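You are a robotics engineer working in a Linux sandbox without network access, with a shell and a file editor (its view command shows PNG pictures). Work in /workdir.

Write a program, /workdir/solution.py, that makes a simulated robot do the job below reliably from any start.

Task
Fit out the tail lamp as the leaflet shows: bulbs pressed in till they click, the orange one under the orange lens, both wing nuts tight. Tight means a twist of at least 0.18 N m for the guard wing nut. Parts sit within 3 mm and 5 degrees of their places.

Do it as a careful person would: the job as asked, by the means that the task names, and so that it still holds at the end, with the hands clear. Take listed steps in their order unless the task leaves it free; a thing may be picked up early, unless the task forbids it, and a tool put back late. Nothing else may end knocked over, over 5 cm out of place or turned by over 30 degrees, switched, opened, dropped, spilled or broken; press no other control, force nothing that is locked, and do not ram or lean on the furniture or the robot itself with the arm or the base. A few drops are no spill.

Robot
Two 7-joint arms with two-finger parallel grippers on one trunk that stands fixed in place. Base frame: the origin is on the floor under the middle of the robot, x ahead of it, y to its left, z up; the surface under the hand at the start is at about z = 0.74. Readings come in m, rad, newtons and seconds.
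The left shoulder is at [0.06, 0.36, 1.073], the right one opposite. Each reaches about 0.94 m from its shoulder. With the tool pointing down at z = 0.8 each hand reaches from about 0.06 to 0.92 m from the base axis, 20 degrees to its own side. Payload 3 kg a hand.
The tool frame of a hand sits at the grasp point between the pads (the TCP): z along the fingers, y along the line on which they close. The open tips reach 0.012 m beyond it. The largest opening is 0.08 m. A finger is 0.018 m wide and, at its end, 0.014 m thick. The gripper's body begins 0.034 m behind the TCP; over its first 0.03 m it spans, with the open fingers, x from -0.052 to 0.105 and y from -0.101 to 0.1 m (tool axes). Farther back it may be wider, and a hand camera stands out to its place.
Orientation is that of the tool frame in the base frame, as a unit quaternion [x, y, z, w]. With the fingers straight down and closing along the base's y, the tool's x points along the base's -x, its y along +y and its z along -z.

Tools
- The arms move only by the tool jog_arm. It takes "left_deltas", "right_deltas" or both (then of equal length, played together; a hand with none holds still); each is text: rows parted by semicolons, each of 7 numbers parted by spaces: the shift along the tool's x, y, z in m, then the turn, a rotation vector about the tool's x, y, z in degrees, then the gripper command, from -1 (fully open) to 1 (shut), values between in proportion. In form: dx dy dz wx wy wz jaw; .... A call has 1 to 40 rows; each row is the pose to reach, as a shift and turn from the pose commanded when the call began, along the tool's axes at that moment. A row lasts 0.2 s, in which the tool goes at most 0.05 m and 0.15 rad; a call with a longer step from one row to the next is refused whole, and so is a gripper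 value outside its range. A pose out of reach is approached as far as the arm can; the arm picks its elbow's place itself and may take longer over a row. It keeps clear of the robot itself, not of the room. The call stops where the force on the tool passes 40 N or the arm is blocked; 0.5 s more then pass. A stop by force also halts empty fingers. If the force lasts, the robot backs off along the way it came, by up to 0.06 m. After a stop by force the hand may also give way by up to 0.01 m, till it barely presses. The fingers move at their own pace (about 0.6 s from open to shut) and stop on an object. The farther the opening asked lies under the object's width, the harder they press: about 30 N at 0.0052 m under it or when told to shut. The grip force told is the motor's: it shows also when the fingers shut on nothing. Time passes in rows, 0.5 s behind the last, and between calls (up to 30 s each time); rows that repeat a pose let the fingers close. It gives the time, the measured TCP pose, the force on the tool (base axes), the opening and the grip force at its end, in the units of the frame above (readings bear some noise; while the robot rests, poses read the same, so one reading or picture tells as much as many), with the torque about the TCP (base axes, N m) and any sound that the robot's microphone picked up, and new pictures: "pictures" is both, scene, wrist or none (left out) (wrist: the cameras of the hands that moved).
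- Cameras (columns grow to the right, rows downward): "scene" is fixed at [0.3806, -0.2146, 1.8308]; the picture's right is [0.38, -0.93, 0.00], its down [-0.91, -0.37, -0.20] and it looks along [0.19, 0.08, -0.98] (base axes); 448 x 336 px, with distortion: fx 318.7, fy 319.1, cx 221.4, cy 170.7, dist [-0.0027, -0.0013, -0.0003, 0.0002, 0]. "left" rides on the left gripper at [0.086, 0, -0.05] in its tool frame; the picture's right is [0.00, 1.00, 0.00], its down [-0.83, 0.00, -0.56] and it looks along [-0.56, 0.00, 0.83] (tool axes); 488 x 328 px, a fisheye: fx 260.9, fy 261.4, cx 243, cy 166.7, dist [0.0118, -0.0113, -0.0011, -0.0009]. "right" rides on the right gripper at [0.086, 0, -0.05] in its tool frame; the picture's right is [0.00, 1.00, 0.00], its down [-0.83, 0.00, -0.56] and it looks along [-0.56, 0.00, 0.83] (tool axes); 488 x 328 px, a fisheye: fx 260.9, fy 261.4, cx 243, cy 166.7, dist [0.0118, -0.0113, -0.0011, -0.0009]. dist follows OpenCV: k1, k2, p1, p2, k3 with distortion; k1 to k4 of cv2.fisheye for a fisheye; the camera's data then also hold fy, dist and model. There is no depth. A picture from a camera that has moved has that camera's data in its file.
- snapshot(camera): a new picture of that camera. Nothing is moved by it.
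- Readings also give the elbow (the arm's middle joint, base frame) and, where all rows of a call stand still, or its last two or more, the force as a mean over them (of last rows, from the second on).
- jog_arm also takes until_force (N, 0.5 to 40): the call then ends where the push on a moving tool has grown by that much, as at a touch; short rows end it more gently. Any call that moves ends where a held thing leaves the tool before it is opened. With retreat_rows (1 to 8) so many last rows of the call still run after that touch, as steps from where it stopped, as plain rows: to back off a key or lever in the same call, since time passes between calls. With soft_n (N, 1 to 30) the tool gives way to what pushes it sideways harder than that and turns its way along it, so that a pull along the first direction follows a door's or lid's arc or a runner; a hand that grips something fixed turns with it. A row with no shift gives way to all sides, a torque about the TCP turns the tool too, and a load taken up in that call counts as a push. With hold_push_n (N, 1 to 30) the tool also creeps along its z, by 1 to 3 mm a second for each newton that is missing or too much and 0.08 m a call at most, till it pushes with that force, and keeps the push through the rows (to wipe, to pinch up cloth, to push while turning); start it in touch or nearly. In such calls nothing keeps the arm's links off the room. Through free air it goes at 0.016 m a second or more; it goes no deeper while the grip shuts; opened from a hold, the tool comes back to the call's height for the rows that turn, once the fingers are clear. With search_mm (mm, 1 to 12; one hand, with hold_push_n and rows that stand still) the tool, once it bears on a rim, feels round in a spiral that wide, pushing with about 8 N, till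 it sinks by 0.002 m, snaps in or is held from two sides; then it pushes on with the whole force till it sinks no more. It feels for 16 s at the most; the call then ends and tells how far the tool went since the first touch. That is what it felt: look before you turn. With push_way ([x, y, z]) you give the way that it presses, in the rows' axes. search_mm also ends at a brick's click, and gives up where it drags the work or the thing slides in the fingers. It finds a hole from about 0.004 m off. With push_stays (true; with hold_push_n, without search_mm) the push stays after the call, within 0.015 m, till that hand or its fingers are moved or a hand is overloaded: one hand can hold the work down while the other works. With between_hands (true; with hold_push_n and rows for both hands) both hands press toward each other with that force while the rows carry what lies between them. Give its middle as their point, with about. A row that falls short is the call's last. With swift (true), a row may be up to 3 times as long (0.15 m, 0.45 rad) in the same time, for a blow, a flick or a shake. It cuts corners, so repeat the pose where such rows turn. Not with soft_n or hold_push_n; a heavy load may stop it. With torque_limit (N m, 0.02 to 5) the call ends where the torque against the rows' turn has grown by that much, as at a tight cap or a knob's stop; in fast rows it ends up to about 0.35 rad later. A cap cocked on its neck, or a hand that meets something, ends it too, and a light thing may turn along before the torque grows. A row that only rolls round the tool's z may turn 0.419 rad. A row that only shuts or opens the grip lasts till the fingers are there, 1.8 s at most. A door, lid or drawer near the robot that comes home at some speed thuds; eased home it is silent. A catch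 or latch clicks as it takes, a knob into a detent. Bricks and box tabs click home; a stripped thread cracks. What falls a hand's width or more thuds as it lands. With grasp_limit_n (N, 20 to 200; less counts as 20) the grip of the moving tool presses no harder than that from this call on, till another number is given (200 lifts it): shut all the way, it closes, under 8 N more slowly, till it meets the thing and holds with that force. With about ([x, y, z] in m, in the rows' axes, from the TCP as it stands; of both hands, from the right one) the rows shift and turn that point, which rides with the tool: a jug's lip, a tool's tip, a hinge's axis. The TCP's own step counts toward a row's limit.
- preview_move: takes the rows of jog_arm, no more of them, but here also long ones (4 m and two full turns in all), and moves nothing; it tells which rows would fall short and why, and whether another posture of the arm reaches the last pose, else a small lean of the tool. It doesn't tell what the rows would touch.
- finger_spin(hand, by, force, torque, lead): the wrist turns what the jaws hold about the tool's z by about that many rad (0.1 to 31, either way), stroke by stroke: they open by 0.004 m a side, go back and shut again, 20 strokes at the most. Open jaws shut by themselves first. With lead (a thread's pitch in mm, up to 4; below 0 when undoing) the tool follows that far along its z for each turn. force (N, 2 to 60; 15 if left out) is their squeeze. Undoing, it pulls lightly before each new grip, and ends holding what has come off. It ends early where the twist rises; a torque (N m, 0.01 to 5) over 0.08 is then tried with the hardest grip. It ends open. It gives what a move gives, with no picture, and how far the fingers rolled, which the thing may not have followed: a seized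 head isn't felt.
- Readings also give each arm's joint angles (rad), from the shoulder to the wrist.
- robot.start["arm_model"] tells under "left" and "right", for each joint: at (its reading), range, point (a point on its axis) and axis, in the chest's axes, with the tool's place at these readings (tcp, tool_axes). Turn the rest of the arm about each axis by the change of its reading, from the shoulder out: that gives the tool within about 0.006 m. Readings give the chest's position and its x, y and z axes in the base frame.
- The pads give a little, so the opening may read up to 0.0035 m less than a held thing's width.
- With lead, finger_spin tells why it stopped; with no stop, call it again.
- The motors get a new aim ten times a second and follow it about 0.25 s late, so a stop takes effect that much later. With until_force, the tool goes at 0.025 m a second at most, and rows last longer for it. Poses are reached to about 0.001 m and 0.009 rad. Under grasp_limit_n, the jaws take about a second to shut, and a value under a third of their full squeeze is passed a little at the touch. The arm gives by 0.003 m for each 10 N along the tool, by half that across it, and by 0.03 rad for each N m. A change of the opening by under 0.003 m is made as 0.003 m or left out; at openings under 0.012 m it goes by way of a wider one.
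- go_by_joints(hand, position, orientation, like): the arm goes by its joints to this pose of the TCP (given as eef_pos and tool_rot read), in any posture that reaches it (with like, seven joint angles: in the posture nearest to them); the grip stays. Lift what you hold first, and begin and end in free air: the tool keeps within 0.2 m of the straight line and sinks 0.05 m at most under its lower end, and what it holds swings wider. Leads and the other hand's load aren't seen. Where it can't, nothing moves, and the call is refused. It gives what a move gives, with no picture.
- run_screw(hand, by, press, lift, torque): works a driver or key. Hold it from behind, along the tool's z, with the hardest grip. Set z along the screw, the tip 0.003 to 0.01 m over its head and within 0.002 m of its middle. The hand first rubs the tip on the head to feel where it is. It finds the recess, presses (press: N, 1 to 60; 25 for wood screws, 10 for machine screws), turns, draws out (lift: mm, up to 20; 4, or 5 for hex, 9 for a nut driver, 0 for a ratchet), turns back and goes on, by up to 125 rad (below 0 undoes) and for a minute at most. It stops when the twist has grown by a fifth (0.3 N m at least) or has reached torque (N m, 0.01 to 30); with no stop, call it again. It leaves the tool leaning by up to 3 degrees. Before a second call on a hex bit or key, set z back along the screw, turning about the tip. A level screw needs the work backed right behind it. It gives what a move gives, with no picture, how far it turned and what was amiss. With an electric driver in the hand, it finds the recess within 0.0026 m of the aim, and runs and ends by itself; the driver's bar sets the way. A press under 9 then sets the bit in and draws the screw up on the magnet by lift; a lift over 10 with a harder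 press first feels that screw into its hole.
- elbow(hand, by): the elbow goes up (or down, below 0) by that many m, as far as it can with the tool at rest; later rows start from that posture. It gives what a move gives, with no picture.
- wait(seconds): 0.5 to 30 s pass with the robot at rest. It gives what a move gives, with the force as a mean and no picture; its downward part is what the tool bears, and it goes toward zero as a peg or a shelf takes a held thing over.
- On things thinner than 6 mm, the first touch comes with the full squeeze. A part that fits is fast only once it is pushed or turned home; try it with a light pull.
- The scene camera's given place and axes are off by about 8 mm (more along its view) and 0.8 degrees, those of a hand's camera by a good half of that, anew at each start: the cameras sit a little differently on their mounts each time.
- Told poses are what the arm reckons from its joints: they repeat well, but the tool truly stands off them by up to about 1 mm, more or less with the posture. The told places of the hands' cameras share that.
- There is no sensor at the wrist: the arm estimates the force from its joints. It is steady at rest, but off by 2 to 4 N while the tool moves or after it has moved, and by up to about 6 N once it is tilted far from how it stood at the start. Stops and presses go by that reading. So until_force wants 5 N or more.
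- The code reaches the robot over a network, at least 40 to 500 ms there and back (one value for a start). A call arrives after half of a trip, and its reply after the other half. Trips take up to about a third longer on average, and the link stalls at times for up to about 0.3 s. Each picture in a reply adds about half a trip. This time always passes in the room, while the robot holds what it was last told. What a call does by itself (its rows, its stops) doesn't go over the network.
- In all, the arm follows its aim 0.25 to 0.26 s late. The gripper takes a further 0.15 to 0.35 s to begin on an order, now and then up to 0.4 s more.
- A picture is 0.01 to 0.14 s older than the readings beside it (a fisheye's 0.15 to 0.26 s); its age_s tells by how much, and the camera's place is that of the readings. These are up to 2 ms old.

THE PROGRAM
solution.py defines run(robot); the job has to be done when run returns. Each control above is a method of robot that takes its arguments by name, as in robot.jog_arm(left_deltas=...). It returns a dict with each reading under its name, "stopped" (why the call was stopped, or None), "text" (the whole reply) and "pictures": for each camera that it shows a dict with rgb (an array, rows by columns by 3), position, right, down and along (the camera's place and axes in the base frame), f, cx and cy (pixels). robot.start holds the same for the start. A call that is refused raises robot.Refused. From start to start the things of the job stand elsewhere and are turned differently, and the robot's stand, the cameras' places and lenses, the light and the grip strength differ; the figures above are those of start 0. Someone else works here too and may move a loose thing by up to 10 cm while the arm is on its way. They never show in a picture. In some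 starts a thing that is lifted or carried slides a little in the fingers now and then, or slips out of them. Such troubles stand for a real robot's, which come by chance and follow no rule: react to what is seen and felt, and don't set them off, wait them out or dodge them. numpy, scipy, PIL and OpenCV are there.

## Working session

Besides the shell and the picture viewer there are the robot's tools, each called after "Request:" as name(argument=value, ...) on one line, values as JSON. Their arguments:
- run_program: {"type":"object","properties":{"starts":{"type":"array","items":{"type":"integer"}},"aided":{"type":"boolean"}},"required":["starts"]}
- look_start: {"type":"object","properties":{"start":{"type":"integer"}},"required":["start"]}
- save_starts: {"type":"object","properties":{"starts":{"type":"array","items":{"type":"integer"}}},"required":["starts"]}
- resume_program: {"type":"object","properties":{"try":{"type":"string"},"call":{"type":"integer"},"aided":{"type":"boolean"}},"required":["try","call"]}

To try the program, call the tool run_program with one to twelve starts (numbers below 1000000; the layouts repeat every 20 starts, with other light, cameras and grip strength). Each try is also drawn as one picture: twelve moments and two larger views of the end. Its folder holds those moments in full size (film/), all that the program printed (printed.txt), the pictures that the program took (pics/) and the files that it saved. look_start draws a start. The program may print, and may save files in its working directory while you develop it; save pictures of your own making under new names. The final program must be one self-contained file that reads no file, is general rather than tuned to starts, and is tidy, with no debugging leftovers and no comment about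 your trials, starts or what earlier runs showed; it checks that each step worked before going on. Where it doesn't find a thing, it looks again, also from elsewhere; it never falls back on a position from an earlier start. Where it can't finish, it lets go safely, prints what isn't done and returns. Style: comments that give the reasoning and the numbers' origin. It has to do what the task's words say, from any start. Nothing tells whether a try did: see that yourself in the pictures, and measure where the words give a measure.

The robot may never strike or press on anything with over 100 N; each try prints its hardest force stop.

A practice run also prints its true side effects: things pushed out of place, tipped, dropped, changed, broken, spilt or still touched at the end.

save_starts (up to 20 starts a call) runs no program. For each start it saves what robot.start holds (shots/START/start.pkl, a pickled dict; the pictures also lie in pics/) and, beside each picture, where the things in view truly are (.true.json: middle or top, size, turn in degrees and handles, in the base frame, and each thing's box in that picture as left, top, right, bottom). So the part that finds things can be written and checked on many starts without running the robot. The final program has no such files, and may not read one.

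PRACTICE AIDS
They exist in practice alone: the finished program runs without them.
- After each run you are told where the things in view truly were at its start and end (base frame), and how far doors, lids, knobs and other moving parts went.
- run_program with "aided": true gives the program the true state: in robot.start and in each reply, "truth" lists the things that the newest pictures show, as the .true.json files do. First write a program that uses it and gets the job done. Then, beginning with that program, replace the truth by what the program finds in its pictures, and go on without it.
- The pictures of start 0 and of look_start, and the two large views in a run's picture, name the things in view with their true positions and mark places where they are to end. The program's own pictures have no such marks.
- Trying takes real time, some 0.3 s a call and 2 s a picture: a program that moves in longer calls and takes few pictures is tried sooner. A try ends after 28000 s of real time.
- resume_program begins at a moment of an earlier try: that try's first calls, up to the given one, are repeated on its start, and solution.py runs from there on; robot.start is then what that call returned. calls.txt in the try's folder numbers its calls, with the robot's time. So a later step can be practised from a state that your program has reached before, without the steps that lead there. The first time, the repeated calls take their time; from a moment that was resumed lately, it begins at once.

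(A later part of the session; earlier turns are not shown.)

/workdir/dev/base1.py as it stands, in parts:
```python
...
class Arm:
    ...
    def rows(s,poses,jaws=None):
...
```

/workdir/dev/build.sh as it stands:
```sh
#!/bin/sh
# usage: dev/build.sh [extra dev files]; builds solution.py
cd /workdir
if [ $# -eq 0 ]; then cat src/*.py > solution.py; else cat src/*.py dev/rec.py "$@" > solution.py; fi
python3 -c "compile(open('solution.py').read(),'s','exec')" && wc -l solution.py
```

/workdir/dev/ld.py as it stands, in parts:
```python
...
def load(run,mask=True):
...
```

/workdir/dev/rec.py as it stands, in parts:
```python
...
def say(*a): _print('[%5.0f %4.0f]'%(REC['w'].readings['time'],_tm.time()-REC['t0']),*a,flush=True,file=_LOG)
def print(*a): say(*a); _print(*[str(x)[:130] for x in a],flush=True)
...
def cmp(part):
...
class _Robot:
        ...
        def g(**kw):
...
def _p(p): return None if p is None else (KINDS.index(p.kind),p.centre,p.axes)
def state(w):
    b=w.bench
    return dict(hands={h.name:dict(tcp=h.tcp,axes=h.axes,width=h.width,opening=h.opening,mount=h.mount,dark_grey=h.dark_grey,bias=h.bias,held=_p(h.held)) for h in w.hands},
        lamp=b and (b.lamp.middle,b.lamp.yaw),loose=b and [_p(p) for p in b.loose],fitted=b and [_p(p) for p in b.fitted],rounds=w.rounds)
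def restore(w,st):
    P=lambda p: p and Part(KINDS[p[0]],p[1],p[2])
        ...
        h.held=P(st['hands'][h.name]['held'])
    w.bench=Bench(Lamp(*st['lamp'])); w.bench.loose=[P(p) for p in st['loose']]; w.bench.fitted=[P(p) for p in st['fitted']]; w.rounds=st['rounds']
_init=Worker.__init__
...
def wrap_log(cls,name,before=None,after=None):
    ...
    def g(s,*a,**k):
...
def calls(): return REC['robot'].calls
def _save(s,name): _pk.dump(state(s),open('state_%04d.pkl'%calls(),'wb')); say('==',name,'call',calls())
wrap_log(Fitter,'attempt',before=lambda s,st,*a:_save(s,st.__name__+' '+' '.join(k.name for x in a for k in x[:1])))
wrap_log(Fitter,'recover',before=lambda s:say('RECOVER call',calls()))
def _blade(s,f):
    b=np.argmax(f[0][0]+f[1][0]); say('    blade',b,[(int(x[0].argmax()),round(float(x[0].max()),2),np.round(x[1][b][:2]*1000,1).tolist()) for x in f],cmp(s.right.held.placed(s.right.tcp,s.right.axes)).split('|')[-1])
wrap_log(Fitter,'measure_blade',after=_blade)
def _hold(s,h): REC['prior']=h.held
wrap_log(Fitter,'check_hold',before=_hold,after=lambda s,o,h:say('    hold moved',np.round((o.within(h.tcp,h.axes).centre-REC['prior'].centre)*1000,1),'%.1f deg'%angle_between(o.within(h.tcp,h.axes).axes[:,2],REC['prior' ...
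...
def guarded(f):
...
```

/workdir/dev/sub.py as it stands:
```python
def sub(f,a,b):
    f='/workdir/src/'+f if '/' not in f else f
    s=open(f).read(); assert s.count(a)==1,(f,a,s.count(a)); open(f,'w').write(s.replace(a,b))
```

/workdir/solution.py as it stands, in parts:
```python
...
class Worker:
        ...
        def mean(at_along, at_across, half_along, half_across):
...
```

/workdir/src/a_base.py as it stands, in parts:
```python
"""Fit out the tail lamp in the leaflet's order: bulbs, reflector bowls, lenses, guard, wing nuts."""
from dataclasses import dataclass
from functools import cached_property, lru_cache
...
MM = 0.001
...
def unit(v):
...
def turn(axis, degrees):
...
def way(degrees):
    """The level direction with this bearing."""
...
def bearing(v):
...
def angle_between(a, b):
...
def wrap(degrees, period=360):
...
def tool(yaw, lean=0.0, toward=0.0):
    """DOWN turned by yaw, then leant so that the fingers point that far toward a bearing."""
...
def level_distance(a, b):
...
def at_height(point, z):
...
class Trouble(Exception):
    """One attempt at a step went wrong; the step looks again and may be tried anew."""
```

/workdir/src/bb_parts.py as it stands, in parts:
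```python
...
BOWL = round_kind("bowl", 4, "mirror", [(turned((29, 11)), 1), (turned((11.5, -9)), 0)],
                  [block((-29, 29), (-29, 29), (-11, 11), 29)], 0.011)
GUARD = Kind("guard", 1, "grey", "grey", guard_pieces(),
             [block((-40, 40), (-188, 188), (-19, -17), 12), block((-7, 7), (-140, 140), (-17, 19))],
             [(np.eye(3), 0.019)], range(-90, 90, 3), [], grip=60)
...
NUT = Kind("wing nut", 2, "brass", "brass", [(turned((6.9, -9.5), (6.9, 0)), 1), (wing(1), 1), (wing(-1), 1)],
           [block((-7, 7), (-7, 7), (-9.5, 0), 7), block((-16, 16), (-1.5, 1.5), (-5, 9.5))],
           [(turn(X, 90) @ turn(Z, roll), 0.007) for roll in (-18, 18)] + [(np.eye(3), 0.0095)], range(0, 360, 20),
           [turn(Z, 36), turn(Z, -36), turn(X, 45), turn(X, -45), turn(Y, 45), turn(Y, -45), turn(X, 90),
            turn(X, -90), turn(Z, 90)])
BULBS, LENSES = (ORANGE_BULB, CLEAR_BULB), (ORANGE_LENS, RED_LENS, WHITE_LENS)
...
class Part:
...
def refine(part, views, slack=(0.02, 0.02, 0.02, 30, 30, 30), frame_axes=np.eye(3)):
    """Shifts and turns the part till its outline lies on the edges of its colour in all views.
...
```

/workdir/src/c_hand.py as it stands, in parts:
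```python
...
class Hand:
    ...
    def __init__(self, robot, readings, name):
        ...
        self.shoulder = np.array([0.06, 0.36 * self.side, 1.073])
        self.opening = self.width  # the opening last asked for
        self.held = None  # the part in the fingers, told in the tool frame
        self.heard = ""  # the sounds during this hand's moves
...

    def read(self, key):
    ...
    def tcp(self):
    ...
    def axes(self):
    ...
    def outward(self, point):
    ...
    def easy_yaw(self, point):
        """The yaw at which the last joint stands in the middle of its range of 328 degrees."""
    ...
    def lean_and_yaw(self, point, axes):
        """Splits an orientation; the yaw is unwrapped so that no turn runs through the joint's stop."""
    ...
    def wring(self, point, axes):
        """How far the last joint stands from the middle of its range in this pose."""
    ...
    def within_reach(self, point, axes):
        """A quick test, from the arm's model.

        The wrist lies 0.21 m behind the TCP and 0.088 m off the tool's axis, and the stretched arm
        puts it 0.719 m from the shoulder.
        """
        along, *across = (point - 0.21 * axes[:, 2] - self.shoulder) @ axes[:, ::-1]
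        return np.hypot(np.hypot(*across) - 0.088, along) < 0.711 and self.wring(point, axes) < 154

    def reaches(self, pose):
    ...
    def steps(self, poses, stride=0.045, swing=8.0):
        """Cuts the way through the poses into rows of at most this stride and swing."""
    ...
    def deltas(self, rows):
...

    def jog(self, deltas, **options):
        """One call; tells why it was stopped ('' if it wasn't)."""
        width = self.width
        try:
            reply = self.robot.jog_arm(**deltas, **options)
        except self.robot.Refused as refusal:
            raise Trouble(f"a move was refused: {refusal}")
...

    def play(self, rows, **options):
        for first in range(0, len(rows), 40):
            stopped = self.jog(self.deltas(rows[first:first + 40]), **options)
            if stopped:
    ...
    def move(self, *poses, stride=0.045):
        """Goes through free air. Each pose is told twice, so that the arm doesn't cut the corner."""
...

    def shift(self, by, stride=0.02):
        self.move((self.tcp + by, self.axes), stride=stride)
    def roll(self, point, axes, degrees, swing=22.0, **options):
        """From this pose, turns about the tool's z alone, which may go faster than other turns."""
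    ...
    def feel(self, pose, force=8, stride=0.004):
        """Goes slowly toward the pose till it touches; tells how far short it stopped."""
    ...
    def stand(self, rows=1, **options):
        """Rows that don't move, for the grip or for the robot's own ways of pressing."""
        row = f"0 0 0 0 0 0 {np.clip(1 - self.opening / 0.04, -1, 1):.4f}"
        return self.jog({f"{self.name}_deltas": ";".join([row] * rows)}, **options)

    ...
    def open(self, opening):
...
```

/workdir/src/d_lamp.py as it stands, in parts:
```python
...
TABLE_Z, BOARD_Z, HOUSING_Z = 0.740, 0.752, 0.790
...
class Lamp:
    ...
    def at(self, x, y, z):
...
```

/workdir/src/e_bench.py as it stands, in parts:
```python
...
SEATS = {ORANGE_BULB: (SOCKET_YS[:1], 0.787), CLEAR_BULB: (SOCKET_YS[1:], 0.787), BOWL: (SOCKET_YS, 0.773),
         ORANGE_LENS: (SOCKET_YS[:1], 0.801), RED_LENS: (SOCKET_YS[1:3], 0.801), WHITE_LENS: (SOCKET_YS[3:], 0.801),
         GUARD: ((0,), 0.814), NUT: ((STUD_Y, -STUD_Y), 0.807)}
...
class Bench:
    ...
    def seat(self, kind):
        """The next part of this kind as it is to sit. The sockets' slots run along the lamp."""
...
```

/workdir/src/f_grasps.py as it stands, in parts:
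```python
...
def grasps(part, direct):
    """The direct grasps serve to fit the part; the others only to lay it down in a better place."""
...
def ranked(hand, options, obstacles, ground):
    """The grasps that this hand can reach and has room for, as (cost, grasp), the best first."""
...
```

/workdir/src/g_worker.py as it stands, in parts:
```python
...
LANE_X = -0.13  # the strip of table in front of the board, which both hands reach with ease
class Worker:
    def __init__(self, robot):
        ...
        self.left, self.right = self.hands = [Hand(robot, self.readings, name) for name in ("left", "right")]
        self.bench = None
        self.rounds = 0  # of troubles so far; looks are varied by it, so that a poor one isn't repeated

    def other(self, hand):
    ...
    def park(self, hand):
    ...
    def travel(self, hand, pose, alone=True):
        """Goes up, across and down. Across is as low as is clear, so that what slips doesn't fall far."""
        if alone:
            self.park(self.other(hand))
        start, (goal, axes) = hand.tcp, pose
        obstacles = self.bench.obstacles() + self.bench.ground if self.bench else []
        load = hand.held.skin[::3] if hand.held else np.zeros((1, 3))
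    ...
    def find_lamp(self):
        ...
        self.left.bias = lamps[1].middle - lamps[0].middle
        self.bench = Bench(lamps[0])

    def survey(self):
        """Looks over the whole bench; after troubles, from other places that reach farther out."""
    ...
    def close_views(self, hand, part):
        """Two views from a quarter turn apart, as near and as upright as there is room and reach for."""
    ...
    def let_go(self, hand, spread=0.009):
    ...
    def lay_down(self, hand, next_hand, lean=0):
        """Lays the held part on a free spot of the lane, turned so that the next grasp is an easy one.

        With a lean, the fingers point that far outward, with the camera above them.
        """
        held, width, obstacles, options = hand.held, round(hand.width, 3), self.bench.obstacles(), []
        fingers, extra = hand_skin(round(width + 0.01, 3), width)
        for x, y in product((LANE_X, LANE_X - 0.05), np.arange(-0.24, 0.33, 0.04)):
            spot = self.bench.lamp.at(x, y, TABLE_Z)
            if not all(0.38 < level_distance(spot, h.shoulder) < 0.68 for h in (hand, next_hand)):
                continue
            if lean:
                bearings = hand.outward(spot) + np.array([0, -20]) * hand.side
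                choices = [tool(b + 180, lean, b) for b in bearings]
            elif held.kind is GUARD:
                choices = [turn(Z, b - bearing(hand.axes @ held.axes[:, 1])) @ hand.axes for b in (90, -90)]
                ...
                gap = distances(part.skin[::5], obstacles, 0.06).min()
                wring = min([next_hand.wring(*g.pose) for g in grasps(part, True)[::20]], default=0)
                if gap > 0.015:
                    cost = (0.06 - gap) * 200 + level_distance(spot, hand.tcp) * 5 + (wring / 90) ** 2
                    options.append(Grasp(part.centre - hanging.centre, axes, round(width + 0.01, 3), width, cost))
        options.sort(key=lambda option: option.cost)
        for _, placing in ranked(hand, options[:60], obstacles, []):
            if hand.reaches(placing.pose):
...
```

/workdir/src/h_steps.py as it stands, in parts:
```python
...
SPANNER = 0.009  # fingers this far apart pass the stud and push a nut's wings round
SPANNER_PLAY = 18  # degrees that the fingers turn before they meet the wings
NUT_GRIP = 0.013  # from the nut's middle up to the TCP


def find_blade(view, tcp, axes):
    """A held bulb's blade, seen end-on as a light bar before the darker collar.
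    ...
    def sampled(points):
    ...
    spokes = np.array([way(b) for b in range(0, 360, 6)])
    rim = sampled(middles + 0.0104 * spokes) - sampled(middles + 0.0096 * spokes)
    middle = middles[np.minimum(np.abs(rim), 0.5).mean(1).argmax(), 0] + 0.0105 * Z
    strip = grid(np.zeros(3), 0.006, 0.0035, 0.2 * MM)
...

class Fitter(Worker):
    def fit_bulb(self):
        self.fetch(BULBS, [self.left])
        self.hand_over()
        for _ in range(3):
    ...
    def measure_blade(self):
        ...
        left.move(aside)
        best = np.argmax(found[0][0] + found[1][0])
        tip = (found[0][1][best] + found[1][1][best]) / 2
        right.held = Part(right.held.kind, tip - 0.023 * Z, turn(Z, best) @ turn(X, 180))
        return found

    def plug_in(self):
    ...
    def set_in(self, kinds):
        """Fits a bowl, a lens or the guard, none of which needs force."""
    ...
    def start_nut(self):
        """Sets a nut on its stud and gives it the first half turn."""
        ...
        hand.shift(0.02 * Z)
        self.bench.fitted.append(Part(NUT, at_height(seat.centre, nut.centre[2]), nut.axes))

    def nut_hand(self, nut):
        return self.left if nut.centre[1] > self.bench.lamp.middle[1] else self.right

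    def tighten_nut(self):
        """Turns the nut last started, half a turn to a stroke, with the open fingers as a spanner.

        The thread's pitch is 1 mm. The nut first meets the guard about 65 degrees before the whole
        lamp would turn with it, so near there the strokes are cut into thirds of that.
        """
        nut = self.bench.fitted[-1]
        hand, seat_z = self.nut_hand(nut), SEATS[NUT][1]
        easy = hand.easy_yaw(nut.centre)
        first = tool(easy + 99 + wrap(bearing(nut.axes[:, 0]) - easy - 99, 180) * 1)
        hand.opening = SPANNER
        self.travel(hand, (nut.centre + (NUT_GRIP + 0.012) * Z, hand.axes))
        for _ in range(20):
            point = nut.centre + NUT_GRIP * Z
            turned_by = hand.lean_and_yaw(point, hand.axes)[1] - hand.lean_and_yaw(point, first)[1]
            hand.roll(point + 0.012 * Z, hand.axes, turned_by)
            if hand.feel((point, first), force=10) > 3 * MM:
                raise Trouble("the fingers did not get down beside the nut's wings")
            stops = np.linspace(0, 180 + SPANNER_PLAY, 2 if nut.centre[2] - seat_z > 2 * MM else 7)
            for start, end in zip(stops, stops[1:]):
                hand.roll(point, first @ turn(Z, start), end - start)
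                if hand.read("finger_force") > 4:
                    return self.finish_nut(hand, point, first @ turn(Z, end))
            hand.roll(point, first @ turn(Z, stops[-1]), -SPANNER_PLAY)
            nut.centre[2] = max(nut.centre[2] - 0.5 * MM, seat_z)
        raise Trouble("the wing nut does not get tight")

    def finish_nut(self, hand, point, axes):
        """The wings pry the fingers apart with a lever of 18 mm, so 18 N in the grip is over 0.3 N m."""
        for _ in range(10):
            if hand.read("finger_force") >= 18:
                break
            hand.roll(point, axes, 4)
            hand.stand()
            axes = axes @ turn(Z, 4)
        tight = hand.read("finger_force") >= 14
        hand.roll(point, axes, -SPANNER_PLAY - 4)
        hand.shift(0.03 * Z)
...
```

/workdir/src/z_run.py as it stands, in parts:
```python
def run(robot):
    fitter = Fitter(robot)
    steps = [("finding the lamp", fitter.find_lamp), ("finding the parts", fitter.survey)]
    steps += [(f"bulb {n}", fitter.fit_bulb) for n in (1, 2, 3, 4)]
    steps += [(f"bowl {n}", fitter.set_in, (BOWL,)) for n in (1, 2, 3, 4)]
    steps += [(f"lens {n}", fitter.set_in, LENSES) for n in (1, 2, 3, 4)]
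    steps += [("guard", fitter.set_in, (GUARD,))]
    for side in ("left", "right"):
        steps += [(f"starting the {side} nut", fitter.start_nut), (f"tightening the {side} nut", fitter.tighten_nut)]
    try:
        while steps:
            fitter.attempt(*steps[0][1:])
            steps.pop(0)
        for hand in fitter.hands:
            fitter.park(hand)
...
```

View /workdir/v/m.png

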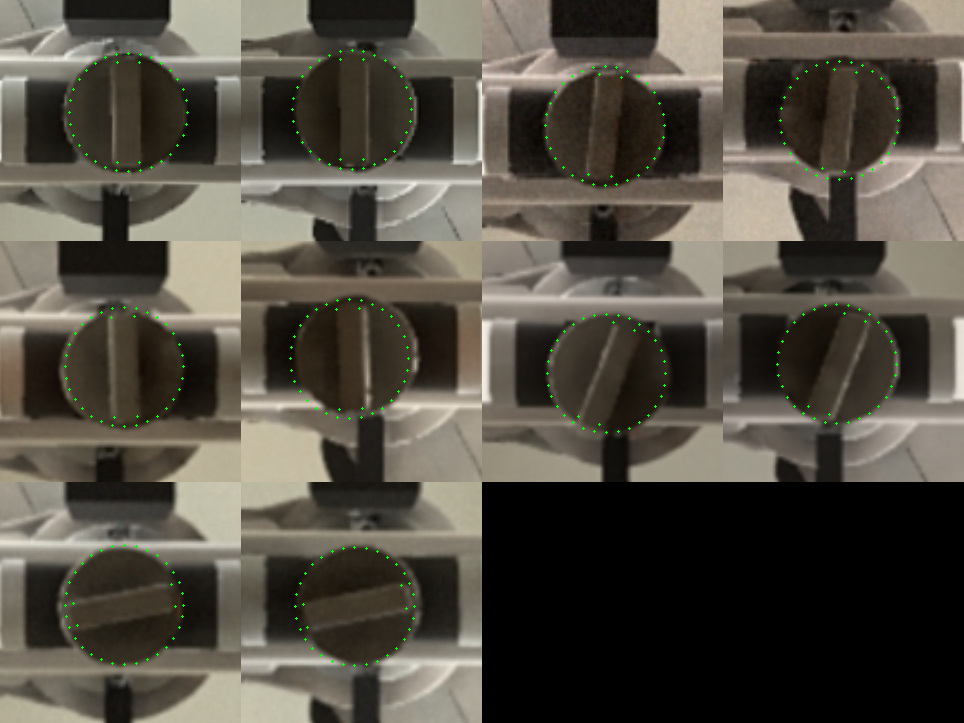

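```bash
cd /workdir && python3 - <<'E'
exec(open('dev/sub.py').read())
sub('h_steps.py','np.minimum(np.abs(rim), 0.5)','np.clip(rim, 0, 0.7)')
sub('h_steps.py','0.0104 * spokes) - sampled(middles + 0.0096','0.0105 * spokes) - sampled(middles + 0.0095')
sub('h_steps.py','''        best = np.argmax(found[0][0] + found[1][0])
        tip = (found[0][1][best] + found[1][1][best]) / 2
        right.held = Part(right.held.kind, tip - 0.023 * Z, turn(Z, best) @ turn(X, 180))
        return found
''','''        tip, sharpness = (np.mean(values, 0) for values in zip(*found))
        best = sharpness.argmax()
        if sharpness[best] < 2.5 * np.roll(sharpness, -best)[25:-25].max():
            raise Trouble("the bulb's blade can't be made out")
        right.held = Part(right.held.kind, tip * [1, 0, 1] - 0.023 * Z, turn(Z, best) @ turn(X, 180))
''')
s=open('dev/rec.py').read()
a=s.index('def _blade'); b=s.index('def _hold')
s=s[:a]+'''_fb=find_blade
def find_blade(v,t,a):
    p,c=_fb(v,t,a); b=c.argmax(); say('    blade',b,np.round(p[:2]*1000,1),'%.2f/%.3f'%(c[b],np.roll(c,-b)[25:-25].max())); return p,c
'''+s[b:]
open('dev/rec.py','w').write(s)
E
python3 t10.py; python3 - <<'E'
import pickle,glob,numpy as np
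np.set_printoptions(precision=4,suppress=True,linewidth=200)
f=sorted(glob.glob('/workdir/shots/*/start.pkl'))[0]
s=pickle.load(open(f,'rb')); 
for k,v in s['arm_model']['right'].items(): print(k,v)
E
ls runs/020_start17 runs/021_start1 | head -60
```

```text
1 0 0.45 [-1.4  1.2] second 0.019 0.1
1 0 0.322 [-1.6 -1.6] second 0.016 0.08
    0 [-1.5 -0.2]
2 174 0.269 [0.6 1. ] second 0.02 0.1
2 173 0.298 [-0.2 -1.4] second 0.026 0.1
    174 [ 0.2 -0.2]
4 2 0.299 [0.8 1.2] second 0.029 0.09
4 2 0.444 [-0.4 -1.8] second 0.025 0.09
    2 [ 0.2 -0.3]
10 159 0.28 [2.  1.4] second 0.028 0.09
10 159 0.387 [ 0.4 -1. ] second 0.033 0.09
    159 [1.2 0.2]
17 101 0.195 [0.4 0.6] second 0.012 0.08
17 101 0.203 [ 0.6 -1. ] second 0.018 0.08
    101 [ 0.5 -0.2]
at [0.13614, -0.2447, 0.12392, 2.42356, 0.03665, 0.96028, 0.23562]
range [[-2.86234, 2.86234], [-1.72788, 1.72788], [-2.86234, 2.86234], [0.10472, 3.03687], [-2.86234, 2.86234], [-0.57596, 3.12414], [-3.64774, 2.07694]]
point [[0.06, -0.36, 0.0], [0.06, -0.36, 0.0], [-0.0159, -0.3704, 0.3066], [0.0614, -0.3495, 0.3264], [0.4128, -0.2621, 0.1742], [0.4128, -0.2621, 0.1742], [0.4985, -0.2416, 0.0673]]
axis [[0.0, 0.0, 1.0], [-0.1357, 0.9907, 0.0], [-0.2401, -0.0329, 0.9702], [-0.2535, 0.9669, -0.0299], [0.7973, 0.1913, -0.5725], [-0.2332, 0.9724, 0.0001], [0.0009, 0.0003, -1.0]]
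slides [False, False, False, False, False, False, False]
tcp [0.4986, -0.2415, -0.0327]
tool_axes [[-1.0, 0.0002, -0.0009], [0.0002, 1.0, 0.0003], [0.0009, 0.0003, -1.0]]
runs/020_start17:
calls.txt
film
film.png
look_0003.pkl
look_0006.pkl
look_0008.pkl
look_0010.pkl
look_0012.pkl
look_0015.pkl
look_0017.pkl
look_0019.pkl
look_0021.pkl
look_0023.pkl
look_0025.pkl
look_0027.pkl
look_0029.pkl
look_0031.pkl
look_0034.pkl
look_0036.pkl
look_0038.pkl
look_0041.pkl
look_0043.pkl
look_0046.pkl
look_0065.pkl
look_0068.pkl
look_0072.pkl
look_0078.pkl
pics
printed.txt
solution.py
state_0000.pkl
state_0023.pkl
state_0038.pkl
state_0078.pkl

runs/021_start1:
calls.txt
film
film.png
joints.txt
log.txt
pics
printed.txt
solution.py
```

```bash
cd /workdir && python3 - <<'E'
exec(open('dev/sub.py').read())
sub('c_hand.py','''        The wrist lies 0.21 m behind the TCP and 0.088 m off the tool's axis, and the stretched arm
        puts it 0.719 m from the shoulder.
        """
        along, *across = (point - 0.21 * axes[:, 2] - self.shoulder) @ axes[:, ::-1]
        return np.hypot(np.hypot(*across) - 0.088, along) < 0.711 and self.wring(point, axes) < 154
''','''        The wrist lies 0.21 m behind the TCP and 0.088 m off the tool's axis. Upper arm and forearm
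        are 0.327 and 0.393 m long, and the forearm's own axis dips 12 degrees more. Fingers that point
        farther outward than that axis would make the wrist flip over.
        """
        back = point - 0.21 * axes[:, 2] - self.shoulder
        wrist = back - 0.088 * unit(back - axes[:, 2] * (back @ axes[:, 2]))
        span = np.linalg.norm(wrist)
        if not 0.2 < span < 0.711:
            return False
        dip = np.degrees(np.arccos((span ** 2 + 0.393 ** 2 - 0.327 ** 2) / (2 * span * 0.393))) + 12
        lean = np.degrees(np.arctan2(axes[:, 2] @ way(bearing(wrist)), -axes[2, 2]))
        return lean < angle_between(wrist, -Z) - dip + 5 and self.wring(point, axes) < 154
''')
sub('c_hand.py','''    def shift(self, by, stride=0.02):''','''    def unwind(self):
        """Should the wrist have flipped over all the same, goes back to the arm's first posture, high up."""
        if abs(self.read("joint angles")[4]) > 2.0:
            self.play(self.steps([(at_height(self.tcp, max(self.tcp[2], 1.0)), self.axes)]))
            self.call(self.robot.go_by_joints, hand=self.name, position=[0.45, 0.3 * self.side, 1.02],
                      orientation=[0, 1, 0, 0], like=self.first_posture)

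    def shift(self, by, stride=0.02):''')
sub('c_hand.py','''    def jog(self, deltas, **options):
        """One call; tells why it was stopped ('' if it wasn't)."""
        width = self.width
        try:
            reply = self.robot.jog_arm(**deltas, **options)
''','''    def call(self, control, **arguments):
        """One call; tells why it was stopped ('' if it wasn't)."""
        width = self.width
        try:
            reply = control(**arguments)
''')
sub('c_hand.py','stopped = self.jog(self.deltas(rows[first:first + 40]), **options)','stopped = self.call(self.robot.jog_arm, **self.deltas(rows[first:first + 40]), **options)')
sub('c_hand.py','return self.jog({f"{self.name}_deltas": ";".join([row] * rows)}, **options)','return self.call(self.robot.jog_arm, **{f"{self.name}_deltas": ";".join([row] * rows)}, **options)')
sub('c_hand.py','''        self.opening = self.width  # the opening last asked for
''','''        self.first_posture = [float(angle) for angle in self.read("joint angles")]
        self.opening = self.width  # the opening last asked for
''')
sub('g_worker.py','''            self.park(self.other(hand))
        start,''','''            self.park(self.other(hand))
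        hand.unwind()
        start,''')
sub('g_worker.py','''        With a lean, the fingers point that far outward, with the camera above them.
''','''        With a lean, the fingers point that far inward or sideways, with the camera above them.
        The guard may also go on the board right behind the lamp.
''')
sub('g_worker.py','''        for x, y in product((LANE_X, LANE_X - 0.05), np.arange(-0.24, 0.33, 0.04)):
            spot = self.bench.lamp.at(x, y, TABLE_Z)
            if not all(0.38 < level_distance(spot, h.shoulder) < 0.68 for h in (hand, next_hand)):
                continue
            if lean:
                bearings = hand.outward(spot) + np.array([0, -20]) * hand.side
                choices = [tool(b + 180, lean, b) for b in bearings]
''','''        xs = (LANE_X, 0.107) if held.kind is GUARD else (LANE_X, LANE_X - 0.05, LANE_X - 0.1)
        for x, y in product(xs, np.arange(-0.24, 0.33, 0.04)):
            spot = self.bench.lamp.at(x, y, BOARD_Z if x > 0 else TABLE_Z)
            if not all(0.38 < level_distance(spot, h.shoulder) < 0.78 for h in (hand, next_hand)):
                continue
            if lean:
                choices = [tool(b + 180, lean, b) for b in hand.outward(spot) + np.arange(100, 261, 20)]
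''')
sub('g_worker.py','''                wring = min([next_hand.wring(*g.pose) for g in grasps(part, True)[::20]], default=0)
                if gap > 0.015:
''','''                wring = min([next_hand.wring(*g.pose) for g in grasps(part, True)[::20]], default=0)
                if gap > 0.015 and hand.within_reach(part.centre - hanging.centre, axes):
''')
sub('g_worker.py','''        options.sort(key=lambda option: option.cost)
        for _, placing in ranked(hand, options[:60], obstacles, []):''','''        for _, placing in ranked(hand, options, obstacles, []):''')

s=open('src/h_steps.py').read()
a=s.index('    def nut_hand'); 
s=s[:a]+'''    def nut_hand(self, nut):
        return self.left if nut.centre[1] > self.bench.lamp.middle[1] else self.right

    def find_started_nut(self, hand):
        """Looks how high the started nut sits on its stud, and how its wings stand."""
        nut, views = self.started_nut, self.close_views(hand, self.started_nut)
        guesses = [Part(NUT, at_height(nut.centre, SEATS[NUT][1] + rise), turn(Z, yaw))
                   for rise, yaw in product((0.001, 0.005), range(0, 180, 30))]
        seen = max((refine(guess, views, (0.002, 0.002, 0.004, 2, 2, 30)) for guess in guesses), key=lambda p: p.match)
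        return seen

    def tighten_nut(self):
        """Turns the started nut, half a turn to a stroke, with the open fingers as a spanner.

        The thread's pitch is 1 mm. The nut first meets the guard about 65 degrees before the whole
        lamp would turn with it, so near there the strokes are cut into halves of that.
        """
        nut = self.started_nut
        hand, seat_z = self.nut_hand(nut), SEATS[NUT][1]
        self.find_started_nut(hand)
        easy = hand.easy_yaw(nut.centre)
        yaw = easy + 20 + wrap(bearing(nut.axes[:, 0]) - easy - 20, 180)
        hand.opening = SPANNER
        self.travel(hand, (nut.centre + (NUT_GRIP + 0.012) * Z, tool(yaw)))
        for _ in range(20):
            point = nut.centre + NUT_GRIP * Z
            hand.roll(point + 0.012 * Z, hand.axes, hand.lean_and_yaw(point, hand.axes)[1] - yaw)
            if hand.feel((point, tool(yaw)), force=10) > 3 * MM:
                raise Trouble("the fingers did not get down beside the nut's wings")
            yaws = np.linspace(yaw, easy - 90 - SPANNER_PLAY, 2 if nut.centre[2] - seat_z > 2 * MM else 7)
            for start, end in zip(yaws, yaws[1:]):
                hand.roll(point, tool(start), start - end)
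                if hand.read("finger_force") > 4:
                    return self.finish_nut(hand, point, end)
            hand.roll(point, tool(yaws[-1]), -SPANNER_PLAY)
            nut.centre[2] = max(nut.centre[2] - (yaw - easy + 90) / 360 * MM, seat_z)
            yaw = easy + 90
        raise Trouble("the wing nut does not get tight")

    def finish_nut(self, hand, point, yaw):
        """The wings pry the fingers apart with a lever of 18 mm, so 18 N in the grip is over 0.3 N m."""
        for _ in range(10):
            if hand.read("finger_force") >= 18:
                break
            hand.roll(point, tool(yaw), 4)
            hand.stand()
            yaw -= 4
        tight = hand.read("finger_force") >= 14
        hand.roll(point, tool(yaw), -SPANNER_PLAY - 4)
        if tight:
            self.bench.fitted.append(Part(NUT, self.started_nut.centre, turn(Z, yaw + SPANNER_PLAY)))
            self.started_nut = None
        hand.shift(0.03 * Z)

    def fit_nut(self):
        if not self.started_nut:
            self.start_nut()
        self.tighten_nut()

    def free_hands(self):
        """Lays down what is held; the empty hand goes first, since it may be in the other's way."""
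        for hand in sorted(self.hands, key=lambda h: h.held is not None):
            if hand.held:
                hand.shift(0.03 * Z)
                self.lay_down(hand, hand, 45 if hand.held.kind in BULBS and abs(hand.held.axes[2, 2]) > 0.7 else 0)
            elif hand.tcp[2] < 0.99:
                self.let_go(hand)

    def persist(self, step, done):
        """Repeats a step till all is done. After a trouble it frees the hands and looks at the bench anew."""
        troubles, troubled = 0, False
        while not done():
            try:
                if troubled:
                    self.free_hands()
                    if self.bench.loose:
                        self.survey()
                troubled = False
                step()
            except Trouble as trouble:
                print(f"Trouble: {trouble}.")
                troubles, troubled, self.rounds = troubles + 1, True, self.rounds + 1
                if troubles == MOST_TROUBLES:
                    raise


'''
open('src/h_steps.py','w').write(s)
sub('h_steps.py','''        self.bench.fitted.append(Part(NUT, at_height(seat.centre, nut.centre[2]), nut.axes))''','''        self.started_nut = Part(NUT, at_height(seat.centre, nut.centre[2]), nut.axes)''')
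sub('h_steps.py','''class Fitter(Worker):
''','''class Fitter(Worker):
    started_nut = None  # a nut that is on its thread but not tight yet

''')
sub('h_steps.py','''NUT_GRIP = 0.013  # from the nut's middle up to the TCP
''','''NUT_GRIP = 0.013  # from the nut's middle up to the TCP

MOST_TROUBLES = 8  # with one kind of part, before the job is given up
''')
open('src/z_run.py','w').write('''def run(robot):
    fitter = Fitter(robot)
    stages = {BULBS: fitter.fit_bulb, (BOWL,): lambda: fitter.set_in((BOWL,)), LENSES: lambda: fitter.set_in(LENSES),
              (GUARD,): lambda: fitter.set_in((GUARD,)), (NUT,): fitter.fit_nut}
    try:
        fitter.persist(fitter.find_lamp, lambda: fitter.calibrated)
        for kinds, step in stages.items():
            fitter.persist(step, lambda: not any(map(fitter.unfitted, kinds)))
        print("The lamp is fitted out.")
    except Trouble as trouble:
        undone = [f"{fitter.unfitted(kind)} x {kind.name}" for kinds in stages for kind in kinds if fitter.unfitted(kind)]
        print(f"Stopped, since {trouble}. Not fitted: {', '.join(undone)}.")
    fitter.stand_down()
''')
sub('h_steps.py','''    def persist(self''','''    def stand_down(self):
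        """Leaves both hands empty and clear of the work, as far as they still can move."""
        for _ in range(3):
            with suppress(Trouble):
                if any(hand.held for hand in self.hands):
                    self.free_hands()
                for hand in sorted(self.hands, key=lambda h: h.tcp[2]):
                    self.park(hand)
                return

    def unfitted(self, kind):
        return kind.count - sum(part.kind is kind for part in self.bench.fitted) if self.bench else kind.count

    def persist(self''')
sub('h_steps.py','''                    if self.bench.loose:
''','''                    if self.calibrated:
''')
sub('a_base.py','from dataclasses','from contextlib import suppress\nfrom dataclasses')
sub('g_worker.py','''        self.bench = None
''','''        self.bench, self.calibrated = None, False
''')
sub('g_worker.py','''        self.bench = Bench(lamps[0])
''','''        self.bench, self.calibrated = Bench(lamps[0]), True
''')
sub('dev/rec.py',"""wrap_log(Fitter,'attempt',before=lambda s,st,*a:_save(s,st.__name__+' '+' '.join(k.name for x in a for k in x[:1])))
wrap_log(Fitter,'recover',before=lambda s:say('RECOVER call',calls()))""","""for _n in ('fit_bulb','set_in','start_nut','tighten_nut'): wrap_log(Fitter,_n,before=lambda s,*a,_n=_n:_save(s,_n+' '+' '.join(k.name for x in a for k in x[:1])))
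wrap_log(Fitter,'free_hands',before=lambda s:say('RECOVER call',calls()))
wrap_log(Worker,'lay_down',before=lambda s,h,n,l=0:say('  lay_down',h.name,h.held.kind.name,'lean',l,'call',calls()))
wrap_log(Fitter,'find_started_nut',after=lambda s,o,h:say('    nut seen',np.round((o.centre-s.started_nut.centre)*1000,1),'yaw',round(wrap(bearing(o.axes[:,0])-bearing(s.started_nut.axes[:,0]),180)),cmp(o)))
wrap_log(Hand,'unwind',before=lambda s:abs(s.read('joint angles')[4])>2 and print('UNWIND',s.name,calls()))""")
sub('dev/rec.py',"rounds=w.rounds)","rounds=w.rounds,started=_p(getattr(w,'started_nut',None)))")
sub('dev/rec.py',"w.rounds=st['rounds']","w.rounds=st['rounds']; w.calibrated=True; w.started_nut=P(st.get('started'))")
open('dev/full.py','w').write('run=guarded(run)\n')
E
dev/build.sh dev/full.py; python3 t3.py 2>&1 | tail -40 | cut -c1-220
```

```text
1647 solution.py
1 3.3s  [orange bulb direct c4.1 lean0 w19 l] [guard RELOC c1.0 lean10 w16 r] [wing nut RELOC c1.0 lean0 w30 l]
10 4.4s  [clear bulb direct c5.9 lean0 w19 l] [clear bulb RELOC c0.8 lean0 w19 l] [clear bulb RELOC c5.5 lean12 w18 r] [orange bulb RELOC c9.2 lean0 w45 l] [guard RELOC c1.3 lean13 w16 r]
11 3.3s  [orange lens direct c4.4 lean19 w56 r] [guard RELOC c1.3 lean13 w16 r] [wing nut RELOC c4.7 lean0 w20 l]
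12 3.6s  [orange bulb RELOC c0.1 lean0 w19 l] [clear bulb RELOC c1.1 lean0 w19 l] [guard RELOC c2.5 lean25 w16 r] [wing nut RELOC c2.8 lean0 w30 l] [wing nut RELOC c7.1 lean16 w20 l]
15 7.0s  [orange bulb RELOC c2.6 lean12 w19 r] [clear bulb RELOC c1.2 lean0 w19 l] [clear bulb RELOC c9.4 lean12 w18 l] [clear bulb RELOC c11.8 lean0 w18 r] [wing nut RELOC c4.7 lean0 w20 l]
16 5.1s  [orange bulb RELOC c2.6 lean12 w19 r] [clear bulb RELOC c5.5 lean12 w18 l] [clear bulb RELOC c8.4 lean12 w18 r] [wing nut RELOC c1.0 lean0 w30 l] [wing nut RELOC c7.0 lean0 w20 l]
17 4.9s  [clear bulb RELOC c1.3 lean0 w19 l] [orange bulb RELOC c2.2 lean0 w19 l] [clear bulb RELOC c11.0 lean12 w18 l] [guard RELOC c3.4 lean34 w16 r] [wing nut RELOC c4.5 lean0 w20 l] [wing nut RELOC c12.8 lean16 w20 l
18 3.9s  [clear bulb RELOC c10.1 lean12 w18 r] [wing nut RELOC c1.0 lean0 w30 l]
19 3.5s  [orange bulb RELOC c11.6 lean0 w18 r] [wing nut RELOC c1.0 lean0 w30 l]
2 3.6s  [clear bulb RELOC c3.2 lean0 w19 l]
3 3.5s  [orange bulb direct c3.2 lean12 w19 l] [guard direct c3.3 lean0 w14 r] [wing nut RELOC c1.0 lean0 w30 l]
4 3.2s  [clear bulb direct c5.7 lean12 w19 l] [guard direct c3.1 lean0 w14 r]
5 3.6s  [clear bulb RELOC c0.0 lean0 w19 l] [clear bulb RELOC c4.4 lean0 w19 l] [orange bulb RELOC c5.5 lean12 w18 r] [guard RELOC c3.4 lean34 w16 r] [wing nut RELOC c10.8 lean24 w20 l]
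6 3.4s  [clear bulb direct c3.3 lean0 w19 l] [orange bulb RELOC c0.0 lean0 w19 l] [guard RELOC c1.3 lean13 w16 l] [wing nut RELOC c5.3 lean0 w20 l]
7 3.0s  [guard RELOC c1.6 lean16 w16 l]
9 4.0s  [clear bulb RELOC c0.0 lean0 w19 l] [clear bulb RELOC c10.1 lean0 w45 l] [guard RELOC c1.0 lean10 w16 r] [wing nut RELOC c6.7 lean0 w20 l]
```

```bash
cd /workdir && cat > dev/all.py <<'E'
MOST_TROUBLES=3
@guarded
def run(robot):
    f=Fitter(robot)
    stages = {BULBS: f.fit_bulb, (BOWL,): lambda: f.set_in((BOWL,)), LENSES: lambda: f.set_in(LENSES), (GUARD,): lambda: f.set_in((GUARD,)), (NUT,): f.fit_nut}
    f.persist(f.find_lamp, lambda: f.calibrated)
    for kinds, step in stages.items():
        try: f.persist(step, lambda: not any(map(f.unfitted, kinds)))
        except Trouble: print('GAVE UP',kinds[0].name); f.free_hands(); f.survey()
    f.stand_down(); print('END',calls())
E
dev/build.sh dev/all.py
```

```text
1656 solution.py
```

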